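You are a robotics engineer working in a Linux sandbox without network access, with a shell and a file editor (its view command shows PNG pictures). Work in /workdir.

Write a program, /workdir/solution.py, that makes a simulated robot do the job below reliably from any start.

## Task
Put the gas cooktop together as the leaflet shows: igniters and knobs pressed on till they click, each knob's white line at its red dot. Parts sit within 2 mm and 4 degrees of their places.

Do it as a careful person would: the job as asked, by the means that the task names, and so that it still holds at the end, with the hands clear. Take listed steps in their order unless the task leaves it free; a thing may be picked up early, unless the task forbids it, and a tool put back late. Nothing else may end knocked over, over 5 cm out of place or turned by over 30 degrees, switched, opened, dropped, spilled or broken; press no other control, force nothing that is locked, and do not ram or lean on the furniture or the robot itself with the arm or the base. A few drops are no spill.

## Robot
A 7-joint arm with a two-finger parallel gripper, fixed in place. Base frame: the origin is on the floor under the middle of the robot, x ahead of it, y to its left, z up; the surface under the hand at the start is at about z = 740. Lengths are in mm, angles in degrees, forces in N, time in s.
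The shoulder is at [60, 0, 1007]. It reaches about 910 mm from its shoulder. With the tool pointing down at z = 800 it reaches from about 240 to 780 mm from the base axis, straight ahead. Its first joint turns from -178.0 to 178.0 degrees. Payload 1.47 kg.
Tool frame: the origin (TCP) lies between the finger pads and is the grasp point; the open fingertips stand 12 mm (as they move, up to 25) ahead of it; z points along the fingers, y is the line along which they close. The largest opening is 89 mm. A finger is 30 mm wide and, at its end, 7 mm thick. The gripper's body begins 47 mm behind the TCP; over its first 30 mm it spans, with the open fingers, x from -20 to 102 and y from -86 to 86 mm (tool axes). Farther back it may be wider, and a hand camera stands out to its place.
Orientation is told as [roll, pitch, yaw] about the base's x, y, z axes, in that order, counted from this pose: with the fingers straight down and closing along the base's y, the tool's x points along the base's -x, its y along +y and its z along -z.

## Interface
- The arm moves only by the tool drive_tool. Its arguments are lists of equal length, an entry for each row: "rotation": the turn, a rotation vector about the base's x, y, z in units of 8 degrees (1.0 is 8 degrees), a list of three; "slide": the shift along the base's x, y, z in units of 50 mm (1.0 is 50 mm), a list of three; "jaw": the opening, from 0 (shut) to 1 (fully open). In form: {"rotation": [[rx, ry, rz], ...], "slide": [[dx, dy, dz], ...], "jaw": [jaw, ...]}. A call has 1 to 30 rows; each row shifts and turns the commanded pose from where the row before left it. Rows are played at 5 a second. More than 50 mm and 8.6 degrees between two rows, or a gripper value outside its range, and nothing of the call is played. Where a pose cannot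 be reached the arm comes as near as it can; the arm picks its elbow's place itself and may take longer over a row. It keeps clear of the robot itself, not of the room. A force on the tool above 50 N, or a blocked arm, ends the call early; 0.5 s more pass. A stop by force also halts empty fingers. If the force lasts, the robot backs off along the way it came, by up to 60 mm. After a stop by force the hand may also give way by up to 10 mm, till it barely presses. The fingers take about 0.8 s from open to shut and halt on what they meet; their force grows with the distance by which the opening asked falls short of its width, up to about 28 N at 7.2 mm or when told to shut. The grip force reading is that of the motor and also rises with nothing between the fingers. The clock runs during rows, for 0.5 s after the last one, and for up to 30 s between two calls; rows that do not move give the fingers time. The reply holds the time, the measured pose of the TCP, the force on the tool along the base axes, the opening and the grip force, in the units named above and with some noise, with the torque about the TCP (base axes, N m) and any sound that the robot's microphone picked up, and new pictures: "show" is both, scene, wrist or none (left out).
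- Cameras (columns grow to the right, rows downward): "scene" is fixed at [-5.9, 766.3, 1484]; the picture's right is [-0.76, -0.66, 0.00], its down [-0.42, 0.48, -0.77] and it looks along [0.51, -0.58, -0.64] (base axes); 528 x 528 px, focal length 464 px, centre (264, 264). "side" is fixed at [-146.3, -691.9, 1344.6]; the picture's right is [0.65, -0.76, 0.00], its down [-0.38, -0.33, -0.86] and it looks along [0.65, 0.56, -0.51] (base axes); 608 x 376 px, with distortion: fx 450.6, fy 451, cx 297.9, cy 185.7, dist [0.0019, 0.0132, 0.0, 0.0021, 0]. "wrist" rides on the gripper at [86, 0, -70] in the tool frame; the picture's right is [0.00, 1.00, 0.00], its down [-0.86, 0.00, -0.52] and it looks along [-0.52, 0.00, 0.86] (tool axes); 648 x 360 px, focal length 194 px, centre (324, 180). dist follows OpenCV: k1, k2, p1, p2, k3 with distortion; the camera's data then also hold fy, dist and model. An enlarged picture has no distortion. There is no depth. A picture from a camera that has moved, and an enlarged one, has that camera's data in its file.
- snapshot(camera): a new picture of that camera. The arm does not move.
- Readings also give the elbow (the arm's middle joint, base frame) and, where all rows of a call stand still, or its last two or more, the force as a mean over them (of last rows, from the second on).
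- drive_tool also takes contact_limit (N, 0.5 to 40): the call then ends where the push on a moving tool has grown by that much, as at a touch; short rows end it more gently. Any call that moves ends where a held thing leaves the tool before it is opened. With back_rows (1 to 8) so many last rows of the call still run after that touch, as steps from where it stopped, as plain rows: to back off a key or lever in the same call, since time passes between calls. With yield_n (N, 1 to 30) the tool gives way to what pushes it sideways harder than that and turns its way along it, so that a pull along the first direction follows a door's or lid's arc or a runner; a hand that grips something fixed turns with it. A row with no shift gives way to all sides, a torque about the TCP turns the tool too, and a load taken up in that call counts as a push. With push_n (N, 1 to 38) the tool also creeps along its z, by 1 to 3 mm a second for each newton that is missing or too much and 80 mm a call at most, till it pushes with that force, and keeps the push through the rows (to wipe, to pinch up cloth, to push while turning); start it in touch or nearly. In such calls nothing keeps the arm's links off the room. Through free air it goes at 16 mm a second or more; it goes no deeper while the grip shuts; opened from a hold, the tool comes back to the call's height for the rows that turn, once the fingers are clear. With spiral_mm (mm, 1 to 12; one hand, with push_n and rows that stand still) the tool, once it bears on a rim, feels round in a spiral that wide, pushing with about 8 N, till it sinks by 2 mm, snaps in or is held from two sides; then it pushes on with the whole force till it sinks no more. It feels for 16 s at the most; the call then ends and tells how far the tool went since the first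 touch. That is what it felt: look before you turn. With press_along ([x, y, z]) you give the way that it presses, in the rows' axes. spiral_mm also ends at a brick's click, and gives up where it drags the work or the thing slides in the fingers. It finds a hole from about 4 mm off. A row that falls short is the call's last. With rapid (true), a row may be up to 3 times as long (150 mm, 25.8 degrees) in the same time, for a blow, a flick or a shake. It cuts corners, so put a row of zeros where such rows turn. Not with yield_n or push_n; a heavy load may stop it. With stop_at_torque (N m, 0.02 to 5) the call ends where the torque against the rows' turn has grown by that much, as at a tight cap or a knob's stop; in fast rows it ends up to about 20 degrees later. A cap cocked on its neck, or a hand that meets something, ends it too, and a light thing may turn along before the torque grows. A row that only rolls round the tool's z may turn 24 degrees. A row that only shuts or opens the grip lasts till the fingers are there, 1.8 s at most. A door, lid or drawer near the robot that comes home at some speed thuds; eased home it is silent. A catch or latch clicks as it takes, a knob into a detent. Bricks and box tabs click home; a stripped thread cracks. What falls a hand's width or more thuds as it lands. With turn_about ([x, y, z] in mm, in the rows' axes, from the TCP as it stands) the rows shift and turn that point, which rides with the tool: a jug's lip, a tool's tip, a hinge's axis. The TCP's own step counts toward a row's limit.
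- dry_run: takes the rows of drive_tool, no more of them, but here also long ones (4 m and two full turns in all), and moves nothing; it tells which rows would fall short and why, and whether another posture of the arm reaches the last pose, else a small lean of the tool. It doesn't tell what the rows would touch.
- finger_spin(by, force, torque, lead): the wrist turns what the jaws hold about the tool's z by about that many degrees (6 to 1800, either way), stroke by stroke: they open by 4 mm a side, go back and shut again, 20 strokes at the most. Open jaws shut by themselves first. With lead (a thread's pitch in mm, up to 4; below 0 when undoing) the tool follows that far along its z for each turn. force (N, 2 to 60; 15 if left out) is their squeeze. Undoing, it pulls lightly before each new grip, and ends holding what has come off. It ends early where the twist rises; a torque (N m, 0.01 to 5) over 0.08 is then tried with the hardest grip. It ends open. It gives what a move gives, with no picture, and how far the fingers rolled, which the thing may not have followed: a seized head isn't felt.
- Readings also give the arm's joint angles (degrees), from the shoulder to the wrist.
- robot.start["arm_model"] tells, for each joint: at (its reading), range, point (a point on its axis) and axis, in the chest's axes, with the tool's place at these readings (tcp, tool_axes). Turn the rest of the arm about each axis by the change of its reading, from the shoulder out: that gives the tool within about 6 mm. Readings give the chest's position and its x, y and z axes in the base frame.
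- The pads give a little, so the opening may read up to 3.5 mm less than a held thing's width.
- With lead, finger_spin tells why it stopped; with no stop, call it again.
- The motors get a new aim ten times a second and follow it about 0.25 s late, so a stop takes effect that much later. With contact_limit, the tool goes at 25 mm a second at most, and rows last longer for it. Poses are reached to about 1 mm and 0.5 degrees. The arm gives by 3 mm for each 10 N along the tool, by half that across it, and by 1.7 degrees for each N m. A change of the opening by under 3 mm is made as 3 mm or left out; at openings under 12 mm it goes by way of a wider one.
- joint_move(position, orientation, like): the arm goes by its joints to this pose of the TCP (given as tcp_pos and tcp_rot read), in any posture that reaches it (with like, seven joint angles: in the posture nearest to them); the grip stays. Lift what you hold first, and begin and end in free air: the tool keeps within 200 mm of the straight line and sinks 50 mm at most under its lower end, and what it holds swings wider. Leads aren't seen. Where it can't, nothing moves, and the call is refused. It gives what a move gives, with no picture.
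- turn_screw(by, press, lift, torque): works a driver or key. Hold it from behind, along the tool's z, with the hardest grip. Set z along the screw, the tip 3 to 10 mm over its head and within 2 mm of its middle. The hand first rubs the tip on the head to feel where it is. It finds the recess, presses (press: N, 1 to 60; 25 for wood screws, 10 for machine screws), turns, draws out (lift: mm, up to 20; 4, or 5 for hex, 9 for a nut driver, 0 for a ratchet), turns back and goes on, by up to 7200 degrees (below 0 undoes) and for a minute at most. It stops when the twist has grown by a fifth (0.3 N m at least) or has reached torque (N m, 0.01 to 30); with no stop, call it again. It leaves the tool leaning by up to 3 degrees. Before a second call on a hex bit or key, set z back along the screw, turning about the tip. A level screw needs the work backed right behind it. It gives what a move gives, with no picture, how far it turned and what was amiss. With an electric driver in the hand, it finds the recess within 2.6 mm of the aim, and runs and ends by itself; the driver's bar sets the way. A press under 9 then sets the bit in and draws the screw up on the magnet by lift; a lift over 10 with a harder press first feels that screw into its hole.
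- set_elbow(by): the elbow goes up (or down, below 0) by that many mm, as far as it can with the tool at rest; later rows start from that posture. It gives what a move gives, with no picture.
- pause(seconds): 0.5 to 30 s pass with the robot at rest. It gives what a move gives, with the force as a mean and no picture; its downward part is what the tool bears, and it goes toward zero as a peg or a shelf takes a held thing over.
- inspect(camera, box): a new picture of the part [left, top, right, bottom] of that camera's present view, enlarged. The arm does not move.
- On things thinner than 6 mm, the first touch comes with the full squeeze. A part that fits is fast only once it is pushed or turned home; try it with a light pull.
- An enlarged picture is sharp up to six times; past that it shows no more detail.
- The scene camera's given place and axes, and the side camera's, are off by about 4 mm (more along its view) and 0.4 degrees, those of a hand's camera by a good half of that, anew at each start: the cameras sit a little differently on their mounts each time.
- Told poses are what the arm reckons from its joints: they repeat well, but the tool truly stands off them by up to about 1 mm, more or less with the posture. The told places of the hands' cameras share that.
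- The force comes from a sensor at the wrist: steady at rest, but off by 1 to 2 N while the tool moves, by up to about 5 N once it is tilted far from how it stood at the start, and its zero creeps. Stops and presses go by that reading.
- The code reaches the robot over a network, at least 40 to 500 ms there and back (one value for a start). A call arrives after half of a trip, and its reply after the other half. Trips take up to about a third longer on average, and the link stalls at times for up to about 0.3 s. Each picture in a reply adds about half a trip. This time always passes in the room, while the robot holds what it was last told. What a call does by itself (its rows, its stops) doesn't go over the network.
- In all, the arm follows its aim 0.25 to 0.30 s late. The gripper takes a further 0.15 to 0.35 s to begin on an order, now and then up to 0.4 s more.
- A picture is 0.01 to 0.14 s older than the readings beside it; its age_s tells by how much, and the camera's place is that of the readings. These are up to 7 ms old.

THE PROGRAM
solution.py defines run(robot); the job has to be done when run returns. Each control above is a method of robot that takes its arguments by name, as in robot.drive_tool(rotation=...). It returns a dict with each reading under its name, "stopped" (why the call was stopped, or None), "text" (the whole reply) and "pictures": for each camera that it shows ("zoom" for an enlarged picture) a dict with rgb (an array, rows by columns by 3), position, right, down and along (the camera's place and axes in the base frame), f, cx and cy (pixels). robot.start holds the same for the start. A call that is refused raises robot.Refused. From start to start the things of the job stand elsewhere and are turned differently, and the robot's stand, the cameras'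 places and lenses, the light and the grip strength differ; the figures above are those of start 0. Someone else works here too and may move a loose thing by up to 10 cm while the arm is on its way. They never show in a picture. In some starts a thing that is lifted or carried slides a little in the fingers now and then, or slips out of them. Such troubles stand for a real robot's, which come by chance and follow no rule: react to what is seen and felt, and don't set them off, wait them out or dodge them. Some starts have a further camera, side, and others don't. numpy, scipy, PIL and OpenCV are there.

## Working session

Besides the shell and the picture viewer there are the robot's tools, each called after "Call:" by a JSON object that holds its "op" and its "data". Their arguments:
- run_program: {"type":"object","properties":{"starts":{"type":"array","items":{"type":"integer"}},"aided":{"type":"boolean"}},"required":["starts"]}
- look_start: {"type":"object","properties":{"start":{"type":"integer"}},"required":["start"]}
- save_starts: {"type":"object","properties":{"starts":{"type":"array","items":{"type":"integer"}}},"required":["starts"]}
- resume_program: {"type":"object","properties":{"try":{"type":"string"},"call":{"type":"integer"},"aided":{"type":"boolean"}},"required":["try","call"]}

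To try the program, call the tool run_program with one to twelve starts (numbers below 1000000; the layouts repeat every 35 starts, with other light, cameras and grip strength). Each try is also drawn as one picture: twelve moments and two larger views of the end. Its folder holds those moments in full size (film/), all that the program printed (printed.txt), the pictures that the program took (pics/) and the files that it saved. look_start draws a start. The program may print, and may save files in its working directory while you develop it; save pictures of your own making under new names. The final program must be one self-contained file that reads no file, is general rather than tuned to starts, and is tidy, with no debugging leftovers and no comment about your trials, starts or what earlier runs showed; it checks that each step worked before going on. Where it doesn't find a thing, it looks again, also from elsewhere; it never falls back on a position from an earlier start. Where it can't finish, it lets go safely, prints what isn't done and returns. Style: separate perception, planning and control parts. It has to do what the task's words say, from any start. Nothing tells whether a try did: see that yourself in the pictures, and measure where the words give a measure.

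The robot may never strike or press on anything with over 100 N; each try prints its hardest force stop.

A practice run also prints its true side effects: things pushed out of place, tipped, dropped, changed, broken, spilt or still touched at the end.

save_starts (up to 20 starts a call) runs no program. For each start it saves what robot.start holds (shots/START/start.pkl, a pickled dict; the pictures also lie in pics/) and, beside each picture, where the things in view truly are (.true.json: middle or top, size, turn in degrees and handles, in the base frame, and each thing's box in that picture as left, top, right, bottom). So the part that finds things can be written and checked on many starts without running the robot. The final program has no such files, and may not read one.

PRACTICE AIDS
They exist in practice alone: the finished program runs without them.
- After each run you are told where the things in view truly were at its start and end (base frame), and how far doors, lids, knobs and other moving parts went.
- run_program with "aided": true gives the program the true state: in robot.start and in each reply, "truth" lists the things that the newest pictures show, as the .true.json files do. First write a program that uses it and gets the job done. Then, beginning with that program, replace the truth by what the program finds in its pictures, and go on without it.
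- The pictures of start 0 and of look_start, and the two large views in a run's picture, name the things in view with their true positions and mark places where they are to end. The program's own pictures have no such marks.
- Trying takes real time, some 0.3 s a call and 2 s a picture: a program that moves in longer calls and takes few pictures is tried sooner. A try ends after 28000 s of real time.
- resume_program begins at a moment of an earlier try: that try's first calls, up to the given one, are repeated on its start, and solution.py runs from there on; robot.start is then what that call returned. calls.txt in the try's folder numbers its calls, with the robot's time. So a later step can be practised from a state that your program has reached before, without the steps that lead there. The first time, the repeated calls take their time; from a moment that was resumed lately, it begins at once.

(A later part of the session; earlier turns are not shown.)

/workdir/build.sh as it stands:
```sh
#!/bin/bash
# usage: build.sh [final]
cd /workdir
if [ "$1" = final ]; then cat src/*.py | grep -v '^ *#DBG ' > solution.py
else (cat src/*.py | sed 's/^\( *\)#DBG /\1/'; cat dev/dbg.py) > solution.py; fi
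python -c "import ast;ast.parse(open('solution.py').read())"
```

```bash
cd /workdir; cat src/60_arm.py src/70_looking.py
```

```text
# ----------------------------------------------------------------------------
# Control: the arm, its fingers and its camera
# ----------------------------------------------------------------------------

class Setback(Exception):
    """A step did not go as planned; it may be tried again."""


class Slipped(Setback):
    """The held thing left the fingers."""


class Hopeless(Exception):
    """A step cannot be done."""


class Arm:
    """`tool` is the measured pose of the tool and `aim` the commanded one, around which it settles."""

    ROWS_PER_CALL = 30

    def __init__(self, robot):
        self.robot = robot
        self.kinematics = Kinematics(robot.start)
        self.sounds, self.slip, self.least_opening = "", None, 0.0
        self.note(robot.start)
        self.aim, self.jaw = self.tool, self.opening
        self.weigh()
        self.mount = inverse(self.tool) @ told_camera(robot.start["pictures"]["wrist"])
        self.lens = View(robot.start["pictures"]["wrist"], np.eye(4), self.mount)

    def call(self, control, **arguments):
        try:
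            return getattr(self.robot, control)(**arguments)
        except self.robot.Refused as refusal:
            raise Setback(f"{control} was refused: {refusal}") from refusal

    def note(self, reply):
        rotation = Rotation.from_euler("xyz", reply["tcp_rot"], degrees=True).as_matrix() @ FINGERS_DOWN
        self.tool = pose(reply["tcp_pos"], rotation)
        self.opening, self.squeeze = reply["gripper_width"], reply["gripper_force"]
        self.force = np.array(reply["contact_force"], float)
        self.joints = np.array(reply["joint angles"], float)
        self.stopped, self.rested = reply["stopped"] or "", False
        self.sounds += str(reply.get("heard", ""))
        #DBG extra(reply)
        #DBG if self.stopped and 'as was asked' not in self.stopped: say('    STOP',self.stopped)
        if self.least_opening and ("left the tool" in self.stopped or self.opening < self.least_opening):
            self.aim, self.slip, self.least_opening = self.tool, self.tool, 0.0
            raise Slipped("it slipped out of the fingers")

    @property
    def holds(self):
        """Whether the fingers bear on something."""
        return self.squeeze > 4 and self.opening > max(self.jaw + 0.7, 4)

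    def play(self, poses, **options):
        """Drive through poses, one a row. Tells whether all of them were played."""
        for first in range(0, len(poses), self.ROWS_PER_CALL):
            line = [self.aim] + poses[first:first + self.ROWS_PER_CALL]
            rows = np.array([change_between(a, b) for a, b in zip(line, line[1:])])
            self.note(self.call("drive_tool", slide=(rows[:, :3] / 50).tolist(), rotation=(rows[:, 3:] / 8).tolist(),
                                jaw=[self.jaw / WIDEST_OPENING] * len(rows), **options))
            if "on the row's line" in self.stopped:
                way = unit(line[-1][:3, 3] - line[0][:3, 3])
                self.aim = shifted(line[0], way * (way @ (self.tool[:3, 3] - line[0][:3, 3])))
                return False
            self.aim = line[-1]
            miss = change_between(self.tool, self.aim)
            if self.stopped or max(np.linalg.norm(miss[:3]), np.linalg.norm(miss[3:])) > 3 + 0.8 * np.linalg.norm(self.force):
                #DBG say('    SHORT',np.round(miss,1),self.joints,self.force)
                self.aim = self.tool
                return False
        return True

    def follow(self, poses):
        if not self.play(poses):
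            raise Setback("the arm did not get where it was sent")

    def glide(self, target, step=12.0):
        self.follow(paced([self.aim, target], step))

    def touch(self, target, limit=3.0, step=0.8):
        """Creep towards a pose. Tells whether something was met on the way."""
        change = change_between(self.aim, target)
        count = max(1, math.ceil(np.linalg.norm(change[:3]) / step))
        return not self.play([moved(self.aim, change * (i + 1) / count) for i in range(count)], contact_limit=limit)

    @property
    def clicked(self):
        return "snap" in self.sounds or "click" in self.sounds

    @property
    def push(self):
        """The force on the tool since it was last weighed."""
        return self.force - self.weight

    def weigh(self):
        self.weight = self.force

    def press(self, force, depth):
        """Push straight down, giving way sideways, till it clicks, bears that force or has sunk that deep."""
        floor = self.tool[2, 3] - depth
        for _ in range(25):
            if self.clicked or self.push[2] > force - 1 or self.tool[2, 3] < floor:
                return
            sideways = self.push * [1, 1, 0]
            step = unit(sideways) * np.clip(0.3 * (np.linalg.norm(sideways) - 0.7), 0, 1.5)
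            step -= np.clip(0.35 * (force - self.push[2]), 1, 3.5) * UP
            self.follow([shifted(self.aim, step / 2), shifted(self.aim, step)])
            #DBG say('   push',np.round(self.tool[:3,3],1),round(self.aim[2,3]-self.tool[2,3],1),self.push,self.sounds)

    def rub(self, radius):
        """Bear lightly on what was met and go once round a circle. Tells whether the tool sank in."""
        centre, height = pose(np.r_[self.aim[:2, 3], self.tool[2, 3] - 2.5], self.aim[:3, :3]), self.tool[2, 3]
        for angles in np.split(np.arange(0, 360, 30), 2):
            self.follow([shifted(centre, radius * towards(angle)) for angle in angles])
            #DBG say('   rub',radius,np.round((self.tool-centre)[:2,3],1),round(self.tool[2,3]-height,1),self.push)
            if self.tool[2, 3] < height - 1.3:
                self.follow([pose(self.tool[:3, 3], self.aim[:3, :3])])
                return True
        self.follow([centre])
        return False

    def rise(self, height):
        self.play(paced([self.aim, shifted(self.aim, height * UP)], 12))

    def relax(self):
        """Take back the push, so that the hand stays where it is when it lets go."""
        if self.tool[2, 3] - self.aim[2, 3] > 1.5:
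            self.glide(pose(self.tool[:3, 3] - 0.7 * UP, self.aim[:3, :3]), 4)

    def rest(self, seconds=0.5):
        self.note(self.call("pause", seconds=seconds))
        self.rested = True

    def set_jaw(self, opening):
        self.jaw = float(np.clip(opening, 0, WIDEST_OPENING))
        self.play([self.aim] * 4)

    def pinch(self, width):
        """Close just firmly on a soft thing, which may prove thinner than it looks. Tells whether it is held."""
        for opening in (width - 3.2, width - 4.6):
            self.set_jaw(opening)
            #DBG say('  shut',self.opening,self.squeeze)
            if self.holds and self.opening < width + 2:
                return True
            self.set_jaw(width + 3)
        return False

    def go_by_joints(self, target, like=None):
        """Go to a pose, in the plain posture unless another is given. Tells whether there was a way."""
        like = self.kinematics.joints(target) if like is None else like
        if like is None:
            return False
        angles = Rotation.from_matrix(target[:3, :3] @ FINGERS_DOWN).as_euler("xyz", degrees=True)
        try:
            reply = self.call("joint_move", position=target[:3, 3].tolist(), orientation=angles.tolist(), like=like.tolist())
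        except Setback:
            #DBG say('    REFUSED',self.joints,like,target[:3,3])
            return False
        self.note(reply)
        self.aim = self.tool if self.stopped else target
        return True

    def straighten(self):
        """Rows let the elbow wander: bring it back to the plain posture, in steps that barely move the tool."""
        start, plain = self.joints, self.kinematics.joints(self.aim)
        if plain is None or np.abs(plain - start).max() < 20:
            return
        first, middle, last = (self.kinematics.forward(joints)[0][:3, 3] for joints in np.linspace(start, plain, 3))
        steps = math.ceil(math.sqrt(np.linalg.norm(middle - (first + last) / 2) / 4 + 0.1))
        #DBG say('    straighten',start,steps)
        for step in range(1, steps + 1):
            self.go_by_joints(self.aim, start + (plain - start) * step / steps)

    def eye_pose(self, eye, point, camera_side):
        """The tool's pose that has the camera at `eye` with `point` in clear view, above the fingers."""
        ahead = (point - eye) @ towards(camera_side)
        squint = math.degrees(math.acos(self.mount[2, 2]))
        rotation = hand_down(camera_side, math.degrees(math.atan2(ahead, eye[2] - point[2])) + squint - 12)
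        return pose(eye - rotation @ self.mount[:3, 3], rotation)

    def look(self, point=None, zoom=1.0):
        """A picture from the hand's camera, enlarged around a point, with the hand masked out."""
        if not self.rested:
            self.rest()
        if zoom <= 1:
            reply = self.call("snapshot", camera="wrist")
        else:
            self.lens.remount(self.tool @ self.mount)
            size = np.round(self.lens.size / min(zoom, 6))
            corner = np.clip(np.round(self.lens.project(point) - size / 2), 0, self.lens.size - size)
            reply = self.call("inspect", camera="wrist", box=np.r_[corner, corner + size].astype(int).tolist())
        view = View(reply["pictures"]["wrist" if zoom <= 1 else "zoom"], self.tool, self.mount)
        view.mask(hand_shape(round(self.opening)), self.tool)
        #DBG keep(self,view)
        return view


# ----------------------------------------------------------------------------
# Control: looking around
# ----------------------------------------------------------------------------

def locate_cooktop(arm):
    """Look around from high up until the cooktop shows; gives its frame."""
    kinematics, height = arm.kinematics, BENCH_HEIGHT_GUESS + COOKTOP_HEIGHT
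    ahead, views = kinematics.azimuth(arm.tool[:3, 3]), []
    for turns in ((-35, 0, 35), (70, 105), (-70, -105)):
        for side in ahead + np.array(turns):
            point = kinematics.shoulder * [1, 1, 0] + 500 * towards(side) + height * UP
            target = arm.eye_pose(point - 60 * towards(side) + 480 * UP, point, side)
            if abs(wrap(side)) < 160 and arm.go_by_joints(target):
                views.append(arm.look(point, 2))
        for rise in (0, -20, 20, -40, 40):
            frame, score = find_cooktop(views[-3:], height + rise)
            if score > 0.7:
                return fit(views[-3:], FITTINGS, frame, (0, 1, 2, 5), (3, 2, 1.5))
    raise Setback("the cooktop is not to be seen")


def measure_cooktop(arm, cooktop):
    """Feel how high the plate is, then find the camera's mount and the cooktop's frame together."""
    spot, yaw = apply(cooktop, FREE_SPOTS[1]), yaw_of(cooktop)
    above = pose(spot + 110 * UP, hand_down(yaw))
    arm.set_jaw(14)
    if not arm.go_by_joints(shifted(above, 50 * UP)):
        raise Setback("the cooktop is out of reach")
    arm.glide(shifted(above, (fingertip(14) - 95) * UP), 25)
    if not arm.touch(shifted(arm.aim, -35 * UP)):
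        raise Setback("the plate is not where it was seen")
    arm.rest()
    cooktop = shifted(cooktop, (arm.tool[2, 3] - fingertip(arm.opening) - cooktop[2, 3]) * UP)
    arm.glide(above, 25)
    views = []
    for roll in (-105, -35, 35, 105):
        rolled = pose(above[:3, 3], hand_down(yaw + roll))
        if not arm.go_by_joints(rolled):
            arm.glide(rolled)
        views.append(arm.look())
    arm.mount, cooktop, miss = calibrate(views, cooktop, arm.mount)
    #DBG say('CAL',arm.mount[:3,3],cooktop[:3,3],yaw_of(cooktop),miss)
    arm.glide(shifted(arm.aim, 80 * UP), 25)
    return cooktop


class Scout:
    """Moves the hand among the things and looks at them, to keep the world up to date."""

    def __init__(self, arm, world):
        self.arm, self.world, self.kinematics = arm, world, arm.kinematics
        self.load = None
        self.leads = {kind: [] for kind in KINDS}
        self.doubts = set()

    def first_doubt(self, topic):
        """A poor picture sets the work on a part back once; after that, touch has to tell."""
        first = topic not in self.doubts
        self.doubts.add(topic)
        return first

    @property
    def skin(self):
        """The points that ride with the tool."""
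        arm = self.arm
        skins = [hand_shape(round(opening)).skin[::3] for opening in (arm.opening, max(arm.jaw, arm.opening))]
        return np.concatenate(skins + ([apply(self.load.frame, self.load.kind.shape.skin)] if self.load else []))

    def travel(self, target):
        arm, room = self.arm, Room(self.kinematics, self.world, 14 + self.load.kind.swing if self.load else 25)
        *legs, descent = plan_route(room, arm.aim, target, self.skin, 24 if self.load else 42)
        for leg in legs:
            arm.follow(leg)
            arm.straighten()
        arm.follow(descent)

    def survey(self, aside=0.0):
        """Look over the whole bench; `aside` shifts the camera, for a fresh angle."""
        arm, yaw = self.arm, yaw_of(self.world.cooktop)
        bench = upright(self.kinematics.shoulder * [1, 1, 0] + self.world.bench * UP, yaw)
        left = [(720, 420, 520), (540, 450, 470), (370, 400, 380)]
        tiles = left + [(370, 0, 370)] + [(x, -y, eye) for x, y, eye in left[::-1]]
        self.travel(pose(apply(bench, (400, 100, 380)), hand_down(yaw)))
        views = []
        for x, y, eye in tiles:
            point = apply(bench, (x, y, 0))
            target = arm.eye_pose(apply(bench, (eye, 0.9 * y + aside, 500)), point, yaw)
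            if not arm.go_by_joints(target):
                self.travel(target)
            views.append(arm.look(point, 3))
        self.world.update(views)
        #DBG say('SURVEY',len(self.world.loose),[(t.kind.name,round(t.match,2)) for t in self.world.loose if t.match<0.75])

    def view_from_above(self, point, height, zoom, slant=np.zeros(3)):
        """Look down at a point; `slant` is how far aside the camera stands for each mm of its height."""
        arm, outward = self.arm, self.kinematics.azimuth(point)
        arm.jaw = arm.jaw if self.load else WIDEST_OPENING
        room, skin, best = Room(self.kinematics, self.world, 40), self.skin, (np.inf, None)
        options = [(abs(roll) / 60 + back / 40 + 8 * (1 - scale), roll, back, scale) for roll in (0, -45, 45, -90, 90)
                   for back in (0, 50, 100, 150, 200) for scale in (1, 0.75)]
        for cost, roll, back, scale in sorted(options):
            if cost < best[0]:
                eye = point + scale * height * (UP + slant) - back * towards(outward)
                target = arm.eye_pose(eye, point, outward + roll)
                target = shifted(target, max(0, room.lift(target, skin)) * UP)
                cost += min(self.kinematics.strain(target), 100) + room.trouble(target, skin)
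                best = min(best, (cost, target), key=lambda option: option[0])
        self.travel(best[1])
        return arm.look(point, zoom)

    def slant_past_plate(self, point, radius):
        """The slant from which the plate's edge hides nothing within a radius of a point on the bench."""
        if self.world.floor_under(point) > self.world.bench:
            return np.zeros(3)
        return np.clip((radius - self.world.beyond_plate(point)) / 28, 0, 0.7) * self.world.away_from_plate(point)

    def search(self, kind, likely, point, height, slant):
        """Look at a point from either side of a slant. Gives a stray part, or None, and the two views."""
        aside = 0.22 * towards(90 + (heading(slant) if slant.any() else self.kinematics.azimuth(point)))
        height += 70 * (kind is SUPPORT)
        views = [self.view_from_above(point, height, 1.7, slant + side * aside) for side in (1, -1)]
        self.refit(views)
        thing = self.world.find_stray(views, kind, point, likely)
        #DBG say('  lead',kind.name,np.round(apply(inverse(self.world.cooktop),point)),height,thing and (np.round(apply(inverse(self.world.cooktop),thing.middle),1),round(lean_of(thing.frame)),round(thing.match,2)))
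        return thing, views

    def zoom_on(self, thing):
        distance = np.linalg.norm(thing.middle - apply(self.arm.tool, self.arm.mount[:3, 3]))
        return self.arm.look(thing.middle, max(1.01, 0.85 * distance / (thing.kind.shape.radius + 15)))

    def lose(self, thing):
        """Note that a part is somewhere near where it was thought to be."""
        for things in (self.world.loose, self.world.fitted):
            if thing in things:
                things.remove(thing)
        middle = thing.middle
        self.leads[thing.kind.part].append(shifted(thing.frame, min(0, self.world.floor_under(middle) + 50 - middle[2]) * UP))

    def clearly_seen(self, view, thing):
        whole = share_seen(view, *thing.body, [(PLATE, self.world.cooktop)])
        return whole > (0.9 if self.world.beyond_plate(thing.middle) > thing.kind.shape.radius else 0.7)

    def follow_lead(self, kind, frame):
        """Search around a frame for a part that was moved, dropped or misplaced; gives it, or None."""
        world, point = self.world, apply(frame, kind.shape.middle)
        on_bench = np.r_[point[:2], world.bench]
        point = np.r_[point[:2], world.floor_under(point)]
        searches = [(point, 250, np.zeros(3)), (point, 380, np.zeros(3))]
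        if abs(world.beyond_plate(point)) < 110:
            edge = on_bench - world.beyond_plate(point) * world.away_from_plate(point)
            searches.insert(1, (edge, 230, self.slant_past_plate(edge, OVERHANG)))
        for point, height, slant in searches:
            thing, views = self.search(kind, frame, point, height, slant)
            if thing and not (height < 300 and all(self.clearly_seen(view, thing) for view in views)):
                slant = self.slant_past_plate(thing.middle, kind.shape.radius)
                thing, _ = self.search(kind, thing.frame, thing.middle, 230, slant)
            if thing:
                world.loose = [other for other in world.loose if other.kind.part is not kind or not thing.overlaps(other)]
                world.loose.append(thing)
                return thing
        return None

    def revisit(self, thing):
        """A fresh, near sighting of a loose part, which may no longer be where it was seen."""
        world, kind = self.world, thing.kind
        if world.floor_under(thing.middle) == world.bench and (thing.lies or lean_of(thing.frame) < 1):
            slant = self.slant_past_plate(thing.middle, kind.shape.radius)
            view = self.view_from_above(thing.middle, *((330, 1.8) if kind is SUPPORT else (250, 2)), slant)
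            before = list(world.loose)
            world.update([view])
            seen = [other for other in world.loose if other.kind is kind and other not in before
                    and flat_distance(other.middle, thing.middle) < 20 and self.clearly_seen(view, other)]
            if seen:
                return max(seen, key=lambda other: other.match)
            world.loose = [other for other in world.loose if other.kind is not kind or other in before
                           or any(flat_distance(other.middle, old.middle) < 20 for old in before if old is not thing)]
        self.lose(thing)
        return self.follow_lead(kind.part, self.leads[kind.part].pop())

    def find(self, kind):
        """A loose part of a kind, freshly seen from close by. The search widens till one shows."""
        for aside, spots in ((0, []), (100, SEARCH_SPOTS), (-100, [])):
            if aside:
                self.survey(aside)
            while self.leads[kind]:
                if thing := self.follow_lead(kind, self.leads[kind].pop()):
                    return thing
            for _ in range(kind.count + 2):
                known = [thing for thing in self.world.loose if thing.kind.part is kind]
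                if known and (thing := self.revisit(max(known, key=lambda thing: thing.match))):
                    return thing
            for spot in spots:
                if thing := self.follow_lead(kind, self.world.cooktop @ pose(spot)):
                    return thing
        raise Hopeless(f"no {kind.name} is to be seen")

    def refit(self, views):
        """Correct the cooktop's frame by near pictures. Tells whether they show it."""
        world = self.world
        frame, match, shown = refit_cooktop(views, world.cooktop, [thing.body for thing in world.fitted])
        #DBG say('  cooktop',round(match,2),shown,np.round(change_between(world.cooktop,frame)[[0,1,2,5]],1))
        if match > 0.5 and shown > 150 * len(views):
            world.move_cooktop(frame)
            return True
        return False

    def sight_cooktop(self):
        """Make sure of the cooktop from where the hand is, or else seek it from higher up."""
        arm, world = self.arm, self.world

        def unloaded(view):
            if self.load:
                view.mask(self.load.kind.shape, view.tool @ self.load.frame)
            return view

        if self.refit([unloaded(arm.look())]):
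            return True
        views = [unloaded(self.view_from_above(apply(world.cooktop, at), 280, 1.5)) for at in BURNERS.values()]
        frame, score = find_cooktop(views, world.cooktop[2, 3])
        #DBG say('  refind',score,change_between(world.cooktop,frame))
        if score > 0.5 and abs(wrap(yaw_of(frame) - yaw_of(world.cooktop))) < 45:
            world.move_cooktop(frame)
        self.refit(views)
        return False

    def sight_load(self):
        """Correct the held part's pose in the hand by a picture. Tells whether it was about as thought."""
        arm, kind = self.arm, self.load.kind
        held = Thing(kind, arm.tool @ self.load.frame)
        view = self.zoom_on(held)
        view.masked[:] = 0
        seen = fit_held(view, kind, held.frame, arm.opening)
        if seen.match < 0.4:
            if self.first_doubt("held"):
                raise Setback("it does not show in the fingers")
            return True
        self.load.frame = inverse(arm.tool) @ seen.frame
        return np.linalg.norm(apply(seen.frame, kind.shape.skin) - apply(held.frame, kind.shape.skin), axis=1).max() < 4.5

    def sight_fitted(self, thing, view):
        """A fitted part as a picture shows it, if that is in its place; or else None. A knob may be turned."""
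        seen = fit_resting([view], thing.kind, thing.frame, self.world.screens(thing), turn_known=True)
        #DBG say('  check',round(seen.match,2),np.round(change_between(thing.frame,seen.frame)[[0,1,5]],1))
        return seen if seen.match > 0.55 and (thing.kind is KNOB or is_at(seen, thing.frame)) else None
```

```bash
cd /workdir; ./build.sh; wc -l solution.py; tail -3 solution.py; ls runs | tail -12
```

```text
2441 solution.py
    if ONLY: STEPS[:] = [s for s in STEPS if s[0] in ONLY]
    _run(Counted(robot))
    say('END cpu', round(time.process_time() - t))
025_start24
025_start25
025_start27
025_start28
025_start29
025_start30
026_start27
027_start27
028_start27
029_start27
030_start27
031_start27
```

Call:
{"op": "run_program", "data": {"starts": [31,32,33,34,0,4,7,13]}}

```text
start 31: the program ran to its end; ended at 1112 s after 575 calls; force stops 0; side effects: none; picture: runs/032_start31/film.png
truly, at the start (base frame, mm): large burner base middle [643.0, -147.0, 749.0], turned -131.0 degrees; large burner crown middle [675.0, -27.0, 749.0], turned 129.0 degrees; large burner cap middle [501.0, -14.0, 747.0], turned 61.0 degrees; pan support middle [846.0, -274.0, 766.0], turned -105.0 degrees; knob seal middle [263.0, -281.0, 744.0], turned -79.0 degrees; knob collar middle [183.0, -310.0, 745.0], turned -180.0 degrees; small burner base middle [93.0, -607.0, 749.0], turned -105.0 degrees; small burner crown middle [-63.0, -591.0, 749.0], turned -24.0 degrees; small burner cap middle [-20.0, -528.0, 747.0], turned -131.0 degrees; pan support middle [212.0, -761.0, 766.0], turned -120.0 degrees; knob seal middle [139.0, -376.0, 744.0], turned -139.0 degrees; knob collar middle [70.0, -461.0, 745.0], turned -140.0 degrees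; igniter middle [335.0, -160.0, 744.0], turned 95.0 degrees; burner knob middle [524.0, -104.0, 753.0], turned 30.0 degrees; igniter middle [302.0, -185.0, 744.0], turned 146.0 degrees; burner knob middle [416.0, -120.0, 753.0], turned -180.0 degrees
truly, at the end (base frame, mm): large burner base middle [504.0, -303.0, 788.0], turned -136.0 degrees; large burner crown middle [504.0, -303.0, 799.0], turned 99.0 degrees; large burner cap middle [504.0, -303.0, 809.0], turned 31.0 degrees; pan support middle [369.0, -438.0, 805.0], turned 135.0 degrees; knob seal middle [217.0, -505.0, 783.0], turned -47.0 degrees; knob collar middle [302.0, -589.0, 784.0], turned 180.0 degrees; small burner base middle [370.0, -437.0, 788.0], turned -135.0 degrees; small burner crown middle [369.0, -437.0, 799.0], turned 27.0 degrees; small burner cap middle [369.0, -437.0, 809.0], turned -91.0 degrees; pan support middle [504.0, -303.0, 805.0], turned 45.0 degrees; knob seal middle [302.0, -589.0, 783.0], turned -129.0 degrees; knob collar middle [218.0, -505.0, 784.0], turned -130.0 degrees; igniter middle [532.0, -331.0, 795.0], turned 26.0 degrees; burner knob middle [302.0, -589.0, 802.0], turned -135.0 degrees; burner knob middle [217.0, -504.0, 802.0], turned -135.0 degrees; gas cooktop middle [397.0, -409.0, 770.0], turned -135.0 degrees
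igniter: the fingers did not get hold of it
igniter: there was no room to grip it
The cooktop is put together.

start 32: the program ran to its end; ended at 969 s after 539 calls; force stops 0; side effects: none; picture: runs/032_start32/film.png
truly, at the start (base frame, mm): large burner base middle [141.0, 541.0, 749.0], turned -53.0 degrees; large burner crown middle [34.0, 463.0, 749.0], turned -44.0 degrees; large burner cap middle [177.0, 694.0, 747.0], turned 69.0 degrees; pan support middle [323.0, 793.0, 766.0], turned 19.0 degrees; knob seal middle [212.0, 250.0, 744.0], turned -41.0 degrees; knob collar middle [419.0, 113.0, 745.0], turned -118.0 degrees; small burner base middle [616.0, 57.0, 749.0], turned -36.0 degrees; small burner crown middle [669.0, -77.0, 749.0], turned -110.0 degrees; small burner cap middle [776.0, 101.0, 747.0], turned 46.0 degrees; pan support middle [855.0, 250.0, 766.0], turned 54.0 degrees; knob seal middle [374.0, 175.0, 744.0], turned 55.0 degrees; knob collar middle [309.0, 201.0, 745.0], turned -169.0 degrees; igniter middle [181.0, 376.0, 744.0], turned 70.0 degrees; burner knob middle [112.0, 394.0, 753.0], turned -172.0 degrees; igniter middle [254.0, 232.0, 744.0], turned 100.0 degrees; burner knob middle [151.0, 329.0, 753.0], turned 35.0 degrees
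truly, at the end (base frame, mm): large burner base middle [338.0, 469.0, 788.0], turned -44.0 degrees; large burner crown middle [339.0, 469.0, 799.0], turned -83.0 degrees; large burner cap middle [339.0, 469.0, 809.0], turned 39.0 degrees; pan support middle [323.0, 793.0, 766.0], turned 19.0 degrees; knob seal middle [625.0, 267.0, 783.0], turned -65.0 degrees; knob collar middle [625.0, 268.0, 784.0], turned -108.0 degrees; small burner base middle [473.0, 334.0, 788.0], turned -46.0 degrees; small burner crown middle [473.0, 335.0, 799.0], turned -101.0 degrees; small burner cap middle [473.0, 334.0, 809.0], turned 76.0 degrees; pan support middle [338.0, 468.0, 805.0], turned 45.0 degrees; knob seal middle [540.0, 182.0, 783.0], turned 70.0 degrees; knob collar middle [540.0, 182.0, 784.0], turned 120.0 degrees; burner knob middle [540.0, 182.0, 802.0], turned -45.0 degrees; burner knob middle [624.0, 267.0, 802.0], turned -45.0 degrees; gas cooktop middle [444.0, 362.0, 770.0], turned -45.0 degrees; cooktop leaflet middle [617.0, 572.0, 873.0], turned -46.0 degrees
knob seal: it no longer shows where it lay
pan support: there was no room to grip it
pan support: it has slid too far in the fingers
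pan support: there was no room to grip it
pan support: there was no room to grip it
pan support: there was no room to grip it
pan support: there was no room to grip it
pan support: there was no room to grip it
pan support: there was no room to grip it
pan support: there was no room to grip it
pan support: there was no room to grip it
pan support: there was no room to grip it
pan support: there was no room to grip it
Stopped: the pan support could not be fitted
Not fitted: pan support

start 33: the program ran to its end; ended at 1162 s after 579 calls; force stops 0; side effects: none; picture: runs/032_start33/film.png
truly, at the start (base frame, mm): large burner base middle [493.0, 424.0, 749.0], turned -100.0 degrees; large burner crown middle [473.0, 537.0, 749.0], turned -155.0 degrees; large burner cap middle [372.0, 505.0, 747.0], turned 29.0 degrees; pan support middle [729.0, 421.0, 766.0], turned -15.0 degrees; knob seal middle [395.0, 10.0, 744.0], turned 79.0 degrees; knob collar middle [365.0, -69.0, 745.0], turned -99.0 degrees; small burner base middle [525.0, -312.0, 749.0], turned -78.0 degrees; small burner crown middle [516.0, -451.0, 749.0], turned -70.0 degrees; small burner cap middle [372.0, -323.0, 747.0], turned 34.0 degrees; pan support middle [729.0, -343.0, 766.0], turned 71.0 degrees; knob seal middle [342.0, -4.0, 744.0], turned 51.0 degrees; knob collar middle [349.0, -222.0, 745.0], turned 39.0 degrees; igniter middle [395.0, 157.0, 744.0], turned 125.0 degrees; burner knob middle [384.0, 310.0, 753.0], turned 53.0 degrees; igniter middle [403.0, 64.0, 744.0], turned -92.0 degrees; burner knob middle [369.0, 233.0, 753.0], turned 59.0 degrees
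truly, at the end (base frame, mm): large burner base middle [569.0, 192.0, 788.0], turned -86.0 degrees; large burner crown middle [569.0, 193.0, 799.0], turned 177.0 degrees; large burner cap middle [569.0, 193.0, 809.0], turned -9.0 degrees; pan support middle [570.0, 3.0, 805.0], turned 0.0 degrees; knob seal middle [510.0, -153.0, 783.0], turned 62.0 degrees; knob collar middle [631.0, -154.0, 784.0], turned -108.0 degrees; small burner base middle [569.0, 2.0, 788.0], turned -89.0 degrees; small burner crown middle [568.0, 2.0, 799.0], turned -28.0 degrees; small burner cap middle [568.0, 3.0, 809.0], turned 85.0 degrees; pan support middle [571.0, 192.0, 805.0], turned 90.0 degrees; knob seal middle [630.0, -153.0, 783.0], turned 25.0 degrees; knob collar middle [510.0, -154.0, 784.0], turned 59.0 degrees; burner knob middle [630.0, -153.0, 802.0], turned -90.0 degrees; burner knob middle [510.0, -153.0, 802.0], turned -90.0 degrees; gas cooktop middle [570.0, 42.0, 770.0], turned -90.0 degrees; cooktop leaflet middle [843.0, -6.0, 873.0], turned -89.0 degrees
pan support: it has slid too far in the fingers
pan support: it no longer shows where it lay
The cooktop is put together.

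start 34: the program ran to its end; ended at 1146 s after 538 calls; force stops 0; side effects: none; picture: runs/032_start34/film.png
truly, at the start (base frame, mm): large burner base middle [475.0, 389.0, 749.0], turned -79.0 degrees; large burner crown middle [520.0, 502.0, 749.0], turned -180.0 degrees; large burner cap middle [356.0, 411.0, 747.0], turned 89.0 degrees; pan support middle [692.0, 385.0, 766.0], turned -120.0 degrees; knob seal middle [364.0, -219.0, 744.0], turned 73.0 degrees; knob collar middle [374.0, -41.0, 745.0], turned -84.0 degrees; small burner base middle [564.0, -457.0, 749.0], turned -29.0 degrees; small burner crown middle [578.0, -343.0, 749.0], turned 171.0 degrees; small burner cap middle [453.0, -398.0, 747.0], turned -175.0 degrees; pan support middle [726.0, -378.0, 766.0], turned -2.0 degrees; knob seal middle [448.0, -323.0, 744.0], turned -14.0 degrees; knob collar middle [366.0, -393.0, 745.0], turned -33.0 degrees; igniter middle [379.0, 232.0, 744.0], turned 97.0 degrees; burner knob middle [354.0, 306.0, 753.0], turned 59.0 degrees; igniter middle [329.0, 63.0, 744.0], turned 145.0 degrees; burner knob middle [375.0, 133.0, 753.0], turned -153.0 degrees
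truly, at the end (base frame, mm): large burner base middle [570.0, 142.0, 788.0], turned -86.0 degrees; large burner crown middle [570.0, 142.0, 799.0], turned 155.0 degrees; large burner cap middle [571.0, 142.0, 809.0], turned 55.0 degrees; pan support middle [570.0, 141.0, 805.0], turned 180.0 degrees; knob seal middle [511.0, -203.0, 783.0], turned 93.0 degrees; knob collar middle [510.0, -203.0, 784.0], turned -94.0 degrees; small burner base middle [571.0, -49.0, 788.0], turned -90.0 degrees; small burner crown middle [571.0, -49.0, 799.0], turned -169.0 degrees; small burner cap middle [570.0, -49.0, 809.0], turned -135.0 degrees; pan support middle [571.0, -48.0, 805.0], turned 0.0 degrees; knob seal middle [630.0, -204.0, 783.0], turned 5.0 degrees; knob collar middle [631.0, -204.0, 784.0], turned -3.0 degrees; igniter middle [604.0, -48.0, 795.0], turned -70.0 degrees; burner knob middle [630.0, -203.0, 802.0], turned -90.0 degrees; igniter middle [610.0, 142.0, 795.0], turned 26.0 degrees; burner knob middle [510.0, -203.0, 802.0], turned -90.0 degrees
pan support: it slipped out of the fingers
The cooktop is put together.

start 0: the program ran to its end; ended at 1113 s after 543 calls; force stops 0; side effects: none; picture: runs/032_start0/film.png
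truly, at the start (base frame, mm): large burner base middle [473.0, 380.0, 749.0], turned -119.0 degrees; large burner crown middle [464.0, 528.0, 749.0], turned -164.0 degrees; large burner cap middle [361.0, 513.0, 747.0], turned -141.0 degrees; pan support middle [701.0, 439.0, 766.0], turned -6.0 degrees; knob seal middle [388.0, -149.0, 744.0], turned 103.0 degrees; knob collar middle [380.0, 6.0, 745.0], turned 168.0 degrees; small burner base middle [483.0, -366.0, 749.0], turned 165.0 degrees; small burner crown middle [596.0, -382.0, 749.0], turned -91.0 degrees; small burner cap middle [382.0, -449.0, 747.0], turned 179.0 degrees; pan support middle [783.0, -391.0, 766.0], turned -47.0 degrees; knob seal middle [392.0, 196.0, 744.0], turned -81.0 degrees; knob collar middle [369.0, -253.0, 745.0], turned 128.0 degrees; igniter middle [331.0, 174.0, 744.0], turned -79.0 degrees; burner knob middle [353.0, 377.0, 753.0], turned 28.0 degrees; igniter middle [396.0, 107.0, 744.0], turned 97.0 degrees; burner knob middle [386.0, 266.0, 753.0], turned 172.0 degrees
truly, at the end (base frame, mm): large burner base middle [571.0, 192.0, 788.0], turned -90.0 degrees; large burner crown middle [571.0, 192.0, 799.0], turned 166.0 degrees; large burner cap middle [571.0, 192.0, 809.0], turned -178.0 degrees; pan support middle [571.0, 192.0, 805.0], turned 90.0 degrees; knob seal middle [511.0, -153.0, 783.0], turned 108.0 degrees; knob collar middle [510.0, -153.0, 784.0], turned 148.0 degrees; small burner base middle [571.0, 2.0, 788.0], turned -89.0 degrees; small burner crown middle [571.0, 2.0, 799.0], turned -56.0 degrees; small burner cap middle [571.0, 2.0, 809.0], turned -131.0 degrees; pan support middle [571.0, 2.0, 805.0], turned 0.0 degrees; knob seal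 middle [630.0, -153.0, 783.0], turned -120.0 degrees; knob collar middle [630.0, -153.0, 784.0], turned 148.0 degrees; igniter middle [604.0, 2.0, 795.0], turned 26.0 degrees; burner knob middle [630.0, -153.0, 802.0], turned -89.0 degrees; burner knob middle [510.0, -153.0, 802.0], turned -90.0 degrees; gas cooktop middle [570.0, 42.0, 770.0], turned -90.0 degrees
pan support: it slipped out of the fingers
pan support: it does not look right
The cooktop is put together.

start 4: the program ran to its end; ended at 963 s after 555 calls; force stops 0; side effects: none; picture: runs/032_start4/film.png
truly, at the start (base frame, mm): large burner base middle [75.0, 602.0, 749.0], turned -57.0 degrees; large burner crown middle [-101.0, 642.0, 749.0], turned 93.0 degrees; large burner cap middle [-28.0, 542.0, 747.0], turned 66.0 degrees; pan support middle [177.0, 798.0, 766.0], turned 82.0 degrees; knob seal middle [290.0, 210.0, 744.0], turned -45.0 degrees; knob collar middle [349.0, 179.0, 745.0], turned -75.0 degrees; small burner base middle [483.0, 82.0, 749.0], turned -121.0 degrees; small burner crown middle [529.0, -50.0, 749.0], turned 156.0 degrees; small burner cap middle [592.0, 148.0, 747.0], turned 143.0 degrees; pan support middle [780.0, 329.0, 766.0], turned 50.0 degrees; knob seal middle [245.0, 316.0, 744.0], turned -46.0 degrees; knob collar middle [601.0, -9.0, 745.0], turned 161.0 degrees; igniter middle [125.0, 351.0, 744.0], turned 102.0 degrees; burner knob middle [43.0, 475.0, 753.0], turned -58.0 degrees; igniter middle [234.0, 276.0, 744.0], turned -64.0 degrees; burner knob middle [70.0, 409.0, 753.0], turned 95.0 degrees
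truly, at the end (base frame, mm): large burner base middle [267.0, 540.0, 788.0], turned -45.0 degrees; large burner crown middle [267.0, 539.0, 799.0], turned 53.0 degrees; large burner cap middle [267.0, 540.0, 809.0], turned 36.0 degrees; pan support middle [267.0, 539.0, 805.0], turned 45.0 degrees; knob seal middle [469.0, 252.0, 783.0], turned -55.0 degrees; knob collar middle [555.0, 338.0, 784.0], turned -75.0 degrees; small burner base middle [402.0, 405.0, 788.0], turned -45.0 degrees; small burner crown middle [402.0, 405.0, 799.0], turned -154.0 degrees; small burner cap middle [402.0, 405.0, 809.0], turned 173.0 degrees; pan support middle [402.0, 405.0, 805.0], turned 135.0 degrees; knob seal middle [554.0, 338.0, 783.0], turned -25.0 degrees; knob collar middle [470.0, 253.0, 784.0], turned -159.0 degrees; igniter middle [295.0, 567.0, 795.0], turned 101.0 degrees; burner knob middle [554.0, 337.0, 802.0], turned -45.0 degrees; burner knob middle [469.0, 253.0, 802.0], turned -45.0 degrees; gas cooktop middle [373.0, 433.0, 770.0], turned -45.0 degrees
large burner base: the fingers did not get hold of it
The cooktop is put together.

start 7: the program ran to its end; ended at 1031 s after 519 calls; force stops 0; side effects: none; picture: runs/032_start7/film.png
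truly, at the start (base frame, mm): large burner base middle [170.0, 583.0, 749.0], turned -75.0 degrees; large burner crown middle [-49.0, 547.0, 749.0], turned -20.0 degrees; large burner cap middle [76.0, 479.0, 747.0], turned -127.0 degrees; pan support middle [283.0, 773.0, 766.0], turned -4.0 degrees; knob seal middle [509.0, 3.0, 744.0], turned 55.0 degrees; knob collar middle [412.0, 90.0, 745.0], turned -33.0 degrees; small burner base middle [703.0, 98.0, 749.0], turned -38.0 degrees; small burner crown middle [748.0, -23.0, 749.0], turned 88.0 degrees; small burner cap middle [615.0, 10.0, 747.0], turned -58.0 degrees; pan support middle [823.0, 210.0, 766.0], turned 43.0 degrees; knob seal middle [320.0, 204.0, 744.0], turned 48.0 degrees; knob collar middle [629.0, -112.0, 745.0], turned -129.0 degrees; igniter middle [270.0, 166.0, 744.0], turned -90.0 degrees; burner knob middle [125.0, 388.0, 753.0], turned -152.0 degrees; igniter middle [296.0, 269.0, 744.0], turned -70.0 degrees; burner knob middle [214.0, 326.0, 753.0], turned 94.0 degrees
truly, at the end (base frame, mm): large burner base middle [338.0, 469.0, 788.0], turned -45.0 degrees; large burner crown middle [338.0, 469.0, 799.0], turned -70.0 degrees; large burner cap middle [338.0, 468.0, 809.0], turned -157.0 degrees; pan support middle [472.0, 334.0, 805.0], turned -135.0 degrees; knob seal middle [625.0, 267.0, 783.0], turned 70.0 degrees; knob collar middle [540.0, 182.0, 784.0], turned -23.0 degrees; small burner base middle [473.0, 334.0, 788.0], turned -45.0 degrees; small burner crown middle [473.0, 334.0, 799.0], turned 127.0 degrees; small burner cap middle [472.0, 334.0, 809.0], turned -28.0 degrees; pan support middle [338.0, 469.0, 805.0], turned 135.0 degrees; knob seal middle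 [540.0, 182.0, 783.0], turned 34.0 degrees; knob collar middle [626.0, 267.0, 784.0], turned -89.0 degrees; igniter middle [366.0, 496.0, 795.0], turned 105.0 degrees; burner knob middle [624.0, 267.0, 802.0], turned -45.0 degrees; igniter middle [496.0, 358.0, 795.0], turned -54.0 degrees; burner knob middle [540.0, 182.0, 802.0], turned -45.0 degrees
The cooktop is put together.

start 13: the program ran to its end; ended at 982 s after 520 calls; force stops 0; side effects: none; picture: runs/032_start13/film.png
truly, at the start (base frame, mm): large burner base middle [573.0, 391.0, 749.0], turned -117.0 degrees; large burner crown middle [405.0, 447.0, 749.0], turned 41.0 degrees; large burner cap middle [434.0, 337.0, 747.0], turned -90.0 degrees; pan support middle [765.0, 380.0, 766.0], turned 9.0 degrees; knob seal middle [391.0, -71.0, 744.0], turned -114.0 degrees; knob collar middle [421.0, -182.0, 745.0], turned 18.0 degrees; small burner base middle [535.0, -338.0, 749.0], turned -67.0 degrees; small burner crown middle [416.0, -492.0, 749.0], turned -5.0 degrees; small burner cap middle [426.0, -374.0, 747.0], turned 26.0 degrees; pan support middle [715.0, -388.0, 766.0], turned -23.0 degrees; knob seal middle [435.0, -15.0, 744.0], turned -84.0 degrees; knob collar middle [416.0, -282.0, 745.0], turned 174.0 degrees; igniter middle [420.0, 116.0, 744.0], turned 176.0 degrees; burner knob middle [429.0, 263.0, 753.0], turned 51.0 degrees; igniter middle [378.0, -9.0, 744.0], turned 53.0 degrees; burner knob middle [405.0, 165.0, 753.0], turned 115.0 degrees
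truly, at the end (base frame, mm): large burner base middle [621.0, 141.0, 788.0], turned -90.0 degrees; large burner crown middle [621.0, 142.0, 799.0], turned 1.0 degrees; large burner cap middle [621.0, 141.0, 809.0], turned -120.0 degrees; pan support middle [620.0, -48.0, 805.0], turned -90.0 degrees; knob seal middle [561.0, -203.0, 783.0], turned -123.0 degrees; knob collar middle [561.0, -203.0, 784.0], turned 28.0 degrees; small burner base middle [621.0, -49.0, 788.0], turned -90.0 degrees; small burner crown middle [621.0, -48.0, 799.0], turned 45.0 degrees; small burner cap middle [620.0, -48.0, 809.0], turned 76.0 degrees; pan support middle [621.0, 142.0, 805.0], turned 0.0 degrees; knob seal middle [680.0, -203.0, 783.0], turned -65.0 degrees; knob collar middle [680.0, -203.0, 784.0], turned -167.0 degrees; igniter middle [654.0, -48.0, 795.0], turned -22.0 degrees; burner knob middle [680.0, -203.0, 802.0], turned -90.0 degrees; igniter middle [660.0, 142.0, 795.0], turned 95.0 degrees; burner knob middle [560.0, -203.0, 802.0], turned -90.0 degrees
The cooktop is put together.
```

```bash
cd /workdir; cat dev/ev.py | head -40; cat dev/o.sh; grep -n "take large burner base" -A14 runs/032_start33/out.txt | cut -c1-200; grep -n "take large burner base" -A14 runs/032_start34/out.txt | cut -c1-200; cat runs/032_start33/printed.txt | head; ls runs/032_start33
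```

```text
"""usage: ev.py RUNPREFIX : short digest of the notable events of each try"""
import glob,sys,re
for p in sorted(glob.glob(f'/workdir/runs/{sys.argv[1]}*')):
    L=open(p+'/out.txt').read().splitlines(); ev=[]; k=''
    for l in L:
        t=re.sub(r'\s+',' ',l).strip(); n,_,b=t.partition(' ')
        if b.startswith('take'):
            k=b.split('[')[0][5:].strip(); c=float(re.search(r'cost ([\d.]+)',b)[1])
            if c>9: ev.append(f'{n} cost {c} {k}')
        if b.startswith(('SETBACK','SHORT','REFUSED','refind','troubled','END')) or (b.startswith('SURVEY') and int(n)>60) or (b.startswith('STOP') and 'left the tool' not in b): ev.append(t[:70])
        if b.startswith('lead') and b.endswith('None'): ev.append(f'{n} lead-none')
        if b.startswith('rub 3.6'): ev.append(f'{n} rub3.6 {k}')
        if b.startswith('pressed'):
            f=float(re.findall(r'-?[\d.]+',b)[3])
            if f>36 or 'snap' not in b: ev.append(t)
        m=re.match(r'(again|check|parked) ([\d.]+)',b)
        if m and float(m[2])<0.66: ev.append(f'{t} {k}')
        if b.startswith('check'):
            v=[float(x) for x in re.findall(r'-?[\d.]+',b)[1:]]
            if max(map(abs,v[:2]))>1.9 or abs(v[2])>1.4: ev.append(f'{t} {k}')
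        if b.startswith('held'):
            v=[float(x) for x in re.findall(r'-?[\d.]+',b)]
            best=max(v[0],v[7]) if len(v)>7 else v[0]
            if best<0.68 or (len(v)>7 and v[7]>v[0]+.05 and max(map(abs,v[8:]))>3.5): ev.append(f'{n} held {v[0]} {v[7:]} {k}')
    print(p.split('/')[-1],'|'.join(ev))
#!/bin/bash
# usage: o.sh run from to [width]
awk -v a=${2:-0} -v b=${3:-99999} '$1>=a && $1<=b' /workdir/runs/$1/out.txt | grep -v -e straighten -e '  push' | sed 's/  */ /g; s/\[ /[/g; s/ \]/]/g; s/-0\.\([] ]\)/0\1/g; s/\([0-9]\)\.\([] ]\)/\1\2/g' | cut -c1-${4:-130}
48:148  take large burner base [-76. 382. -30.] m 0.78 cost 0.0 open 70 w 58 at [ 0.  0. 28.] lean 0 roll -17 17
49-151   again 0.84 [0.4 0.1 0.1]
50-154   down False [ 0.7 -0.5 -0.7]
51-155   shut 57.6 27.8
52-159   held 0.85 [ 0.1  0.   0.1  0.  -0.   0.4] 0.85 [ 0.5 -0.  -0.3 -0.  -0.2  0.3]
53-160   cooktop 0.86 1491 [ 0.3  0.3 -0.1 -0. ]
54-164   put True [ 0.7 -0.1 -0.2]
55-168   check 0.85 [ 1.   0.  -0.4]
56-172  take small burner base [ -46. -354.  -30.] m 0.95 cost 0.0 open 58 w 46 at [ 0.  0. 30.] lean 0 roll 24 -23
57-175   again 0.85 [ 0.3  0.4 -0.2]
58-178   down False [0.7 0.4 0.7]
59-179   shut 45.6 27.8
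60-183   held 0.80 [ 0.1  0.1  0.1 -0.   0.   0.5] 0.79 [ 0.9  0.1 -0.6 -0.  -0.4  0.6]
61-184   cooktop 0.89 1422 [-0.2  0.2 -0.1  0. ]
62-187   put True [ 0.7 -0.5 -0.5]
50:155  take large burner base [-94. 398. -30.] m 0.80 cost 0.0 open 70 w 58 at [ 0.  0. 28.] lean 0 roll -10 7
51-158   again 0.83 [ 0.1 -0.2  0.3]
52-161   down False [-0.9  0.8 -0. ]
53-162   shut 57.2 27.5
54-166   held 0.81 [0.3 0.2 0.3 0.  0.  0.1] 0.83 [ 0.4  0.1  0.3  0.  -0.  -1.1]
55-167   cooktop 0.84 1585 [ 0.9 -0.2 -0.5  0. ]
56-171   put True [ 0.3  0.6 -0.1]
57-175   check 0.84 [ 0.6  0.3 -0.5]
58-177     straighten [-16.7  22.8 -27.9 107.6  18.4  33.8 -12.4] 2
59-181  take small burner base [  -7. -448.  -30.] m 0.96 cost 0.2 open 58 w 46 at [ 0.  0. 30.] lean 0 roll 58 -39
60-184   again 0.79 [-0.3 -0.1 -0.1]
61-187   down False [-0.2 -0.3  0.4]
62-188   shut 46.0 27.5
63-193   held 0.79 [ 0.1  0.1  0.1 -0.  -0.   0. ] 0.78 [ 0.7  0.2 -0.5 -0.  -0.4  0.2]
64-194   cooktop 0.91 1441 [-0.5  0.3  0.3 -0. ]
pan support: it has slid too far in the fingers
pan support: it no longer shows where it lay
The cooktop is put together.
calls.txt
film
film.png
out.txt
pics
printed.txt
shots.pkl
solution.py
```

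```bash
cd /workdir; grep -n "pan support\|SURVEY\|CAL" runs/032_start32/out.txt | cut -c1-220; tail -70 runs/032_start32/out.txt | head -50 | cut -c1-200
```

```text
2: 25 CAL [ 85.98  -3.05 -68.46] [444.51 362.6  779.34] 45.072181030491286 0.11608750407684566
3: 49 SURVEY 17 []
179:466 SETBACK pan support there was no room to grip it
180:470  take pan support [ 210. -371.  -13.] m 0.86 cost 2.6 open 18 w 6 at [-55.   0.  59.] lean 32 roll 39 81
186:484 SETBACK pan support it has slid too far in the fingers
192:502  take pan support [ -6. 405. -13.] m 0.89 cost 0.1 open 18 w 6 at [-46.   0.  66.] lean 0 roll -39 -16
201:528 SETBACK pan support there was no room to grip it
202:529 SETBACK pan support there was no room to grip it
203:530 SETBACK pan support there was no room to grip it
204:531 SETBACK pan support there was no room to grip it
205:532 SETBACK pan support there was no room to grip it
206:533 SETBACK pan support there was no room to grip it
207:534 SETBACK pan support there was no room to grip it
208:535 SETBACK pan support there was no room to grip it
209:536 SETBACK pan support there was no room to grip it
210:537 SETBACK pan support there was no room to grip it
391   check 0.87 [-0.  -0.1  0. ]
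393     straighten [ 54.8 -48.3  40.  163.6  17.1  46.8  46.5] 2
397  take burner knob [-231.  184.  -26.] m 0.94 cost 0.2 open 23 w 11 at [ 0.  0. 41.] lean 0 roll 50 20
398     straighten [100.1 -31.6 -24.4 163.  -21.5  37.9  18.9] 1
402   again 0.91 [0.2 0.2 0.8]
405   down False [ 0.5 -0.2  2. ]
406   shut 12.0 28.4
407     straighten [ 64.    2.9 -22.5 132.6   1.6  44.7 -44.7] 1
412   held 0.84 [0.3 0.1 0.2 0.  0.  0. ] 0.82 [ 0.6  0.1 -0.6 -0.   0.7  0. ]
413   cooktop 0.86 892 [-0.1 -0.3  0.4  0.1]
415   put True [ 0.1 -0.1  0.6]
416    push [625.7 267.6 831.7] -3.4 [-2.  -0.6  4.9] 
417    push [625.6 267.6 831.6] -6.8 [-3.  -1.5 10.4] 
418    push [625.6 267.5 831.5] -10.2 [-5.  -1.4 14.7] 
419     extra {'heard': 'snap'}
419    push [625.1 267.4 830.3] -12.5 [-3.4 -1.3 17.3] snap
419   pressed -0.9 [-3. -1. 17.] snap
424   check 0.91 [ 0.1  0.2 -0.2]
428  take burner knob [-212.  259.  -26.] m 0.89 cost 3.8 open 23 w 11 at [ 0.  0. 41.] lean 0 roll 17 -156
431   again 0.9 [ 0.4  0.  -0.7]
434   down False [-0.7 -0.  -0.5]
435   shut 12.0 28.1
442   held 0.88 [ 0.2 -0.1  0.2  0.   0.   0. ] 0.87 [ 1.  -0.  -1.1 -0.  -0.1 -0. ]
443   cooktop 0.84 713 [-0.3  0.7 -0.7 -0. ]
445   put True [ 0.5 -0.6  9.5]
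446    rub 1.8 [ 0.1 -0.2] -0.1 [-0.4 -1.7  3.5]
447    rub 1.8 [ 0.4 -0.9] -2.8 [-3.5  0.3  1. ]
449   put True [ 0.5 -0.9  1.2]
450    push [540.5 181.9 830.4] -3.5 [-3.3 -0.6  5.9] 
451    push [540.5 181.9 830.3] -6.9 [-7.1 -0.9 13.6] 
452    push [540.3 181.9 830.3] -10.4 [-6.2 -1.1 18.9] 
453    push [540.3 181.9 830.2] -13.8 [-6.9 -1.6 23.7] 
454     extra {'heard': 'snap'}
454    push [539.5 181.6 829.1] -16.2 [-5.8 -1.7 27.8] snap
454   pressed -0.1 [-6. -2. 28.] snap
459   check 0.88 [-0.2 -0.7  0. ]
462     straighten [ 52.4  37.5  27.4  74.3 -22.4  44.6  11.1] 2
466 SETBACK pan support there was no room to grip it
470  take pan support [ 210. -371.  -13.] m 0.86 cost 2.6 open 18 w 6 at [-55.   0.  59.] lean 32 roll 39 81
473   again 0.81 [0.3 0.1 0. ]
476   down False [0.1 0.1 0.5]
477   shut 6.0 28.4
479     straighten [  12.3   18.    32.6  108.8   26.6   59.4 -105.9] 2
484   held 0.27 [ 3.2 -0.5 -0.4  0.  -0.   0.4] 0.83 [ 33.5   0.1 -14.3  -0.1 -36.2  -0.1]
484 SETBACK pan support it has slid too far in the fingers
484   still held 6.0 27.6
485   held 0.85 [-0.1  0.   0.   0.1 -0.  -0.1] 0.85 [-0.1  0.   0.   0.1 -0.  -0.1]
491   landed [0.  0.  2.9]
492   flat [1.1 1.2 4.6] [ 1.4 -1.2  5.8]
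499   parked 0.86 [ 2.2  1.6 -4.1]
```

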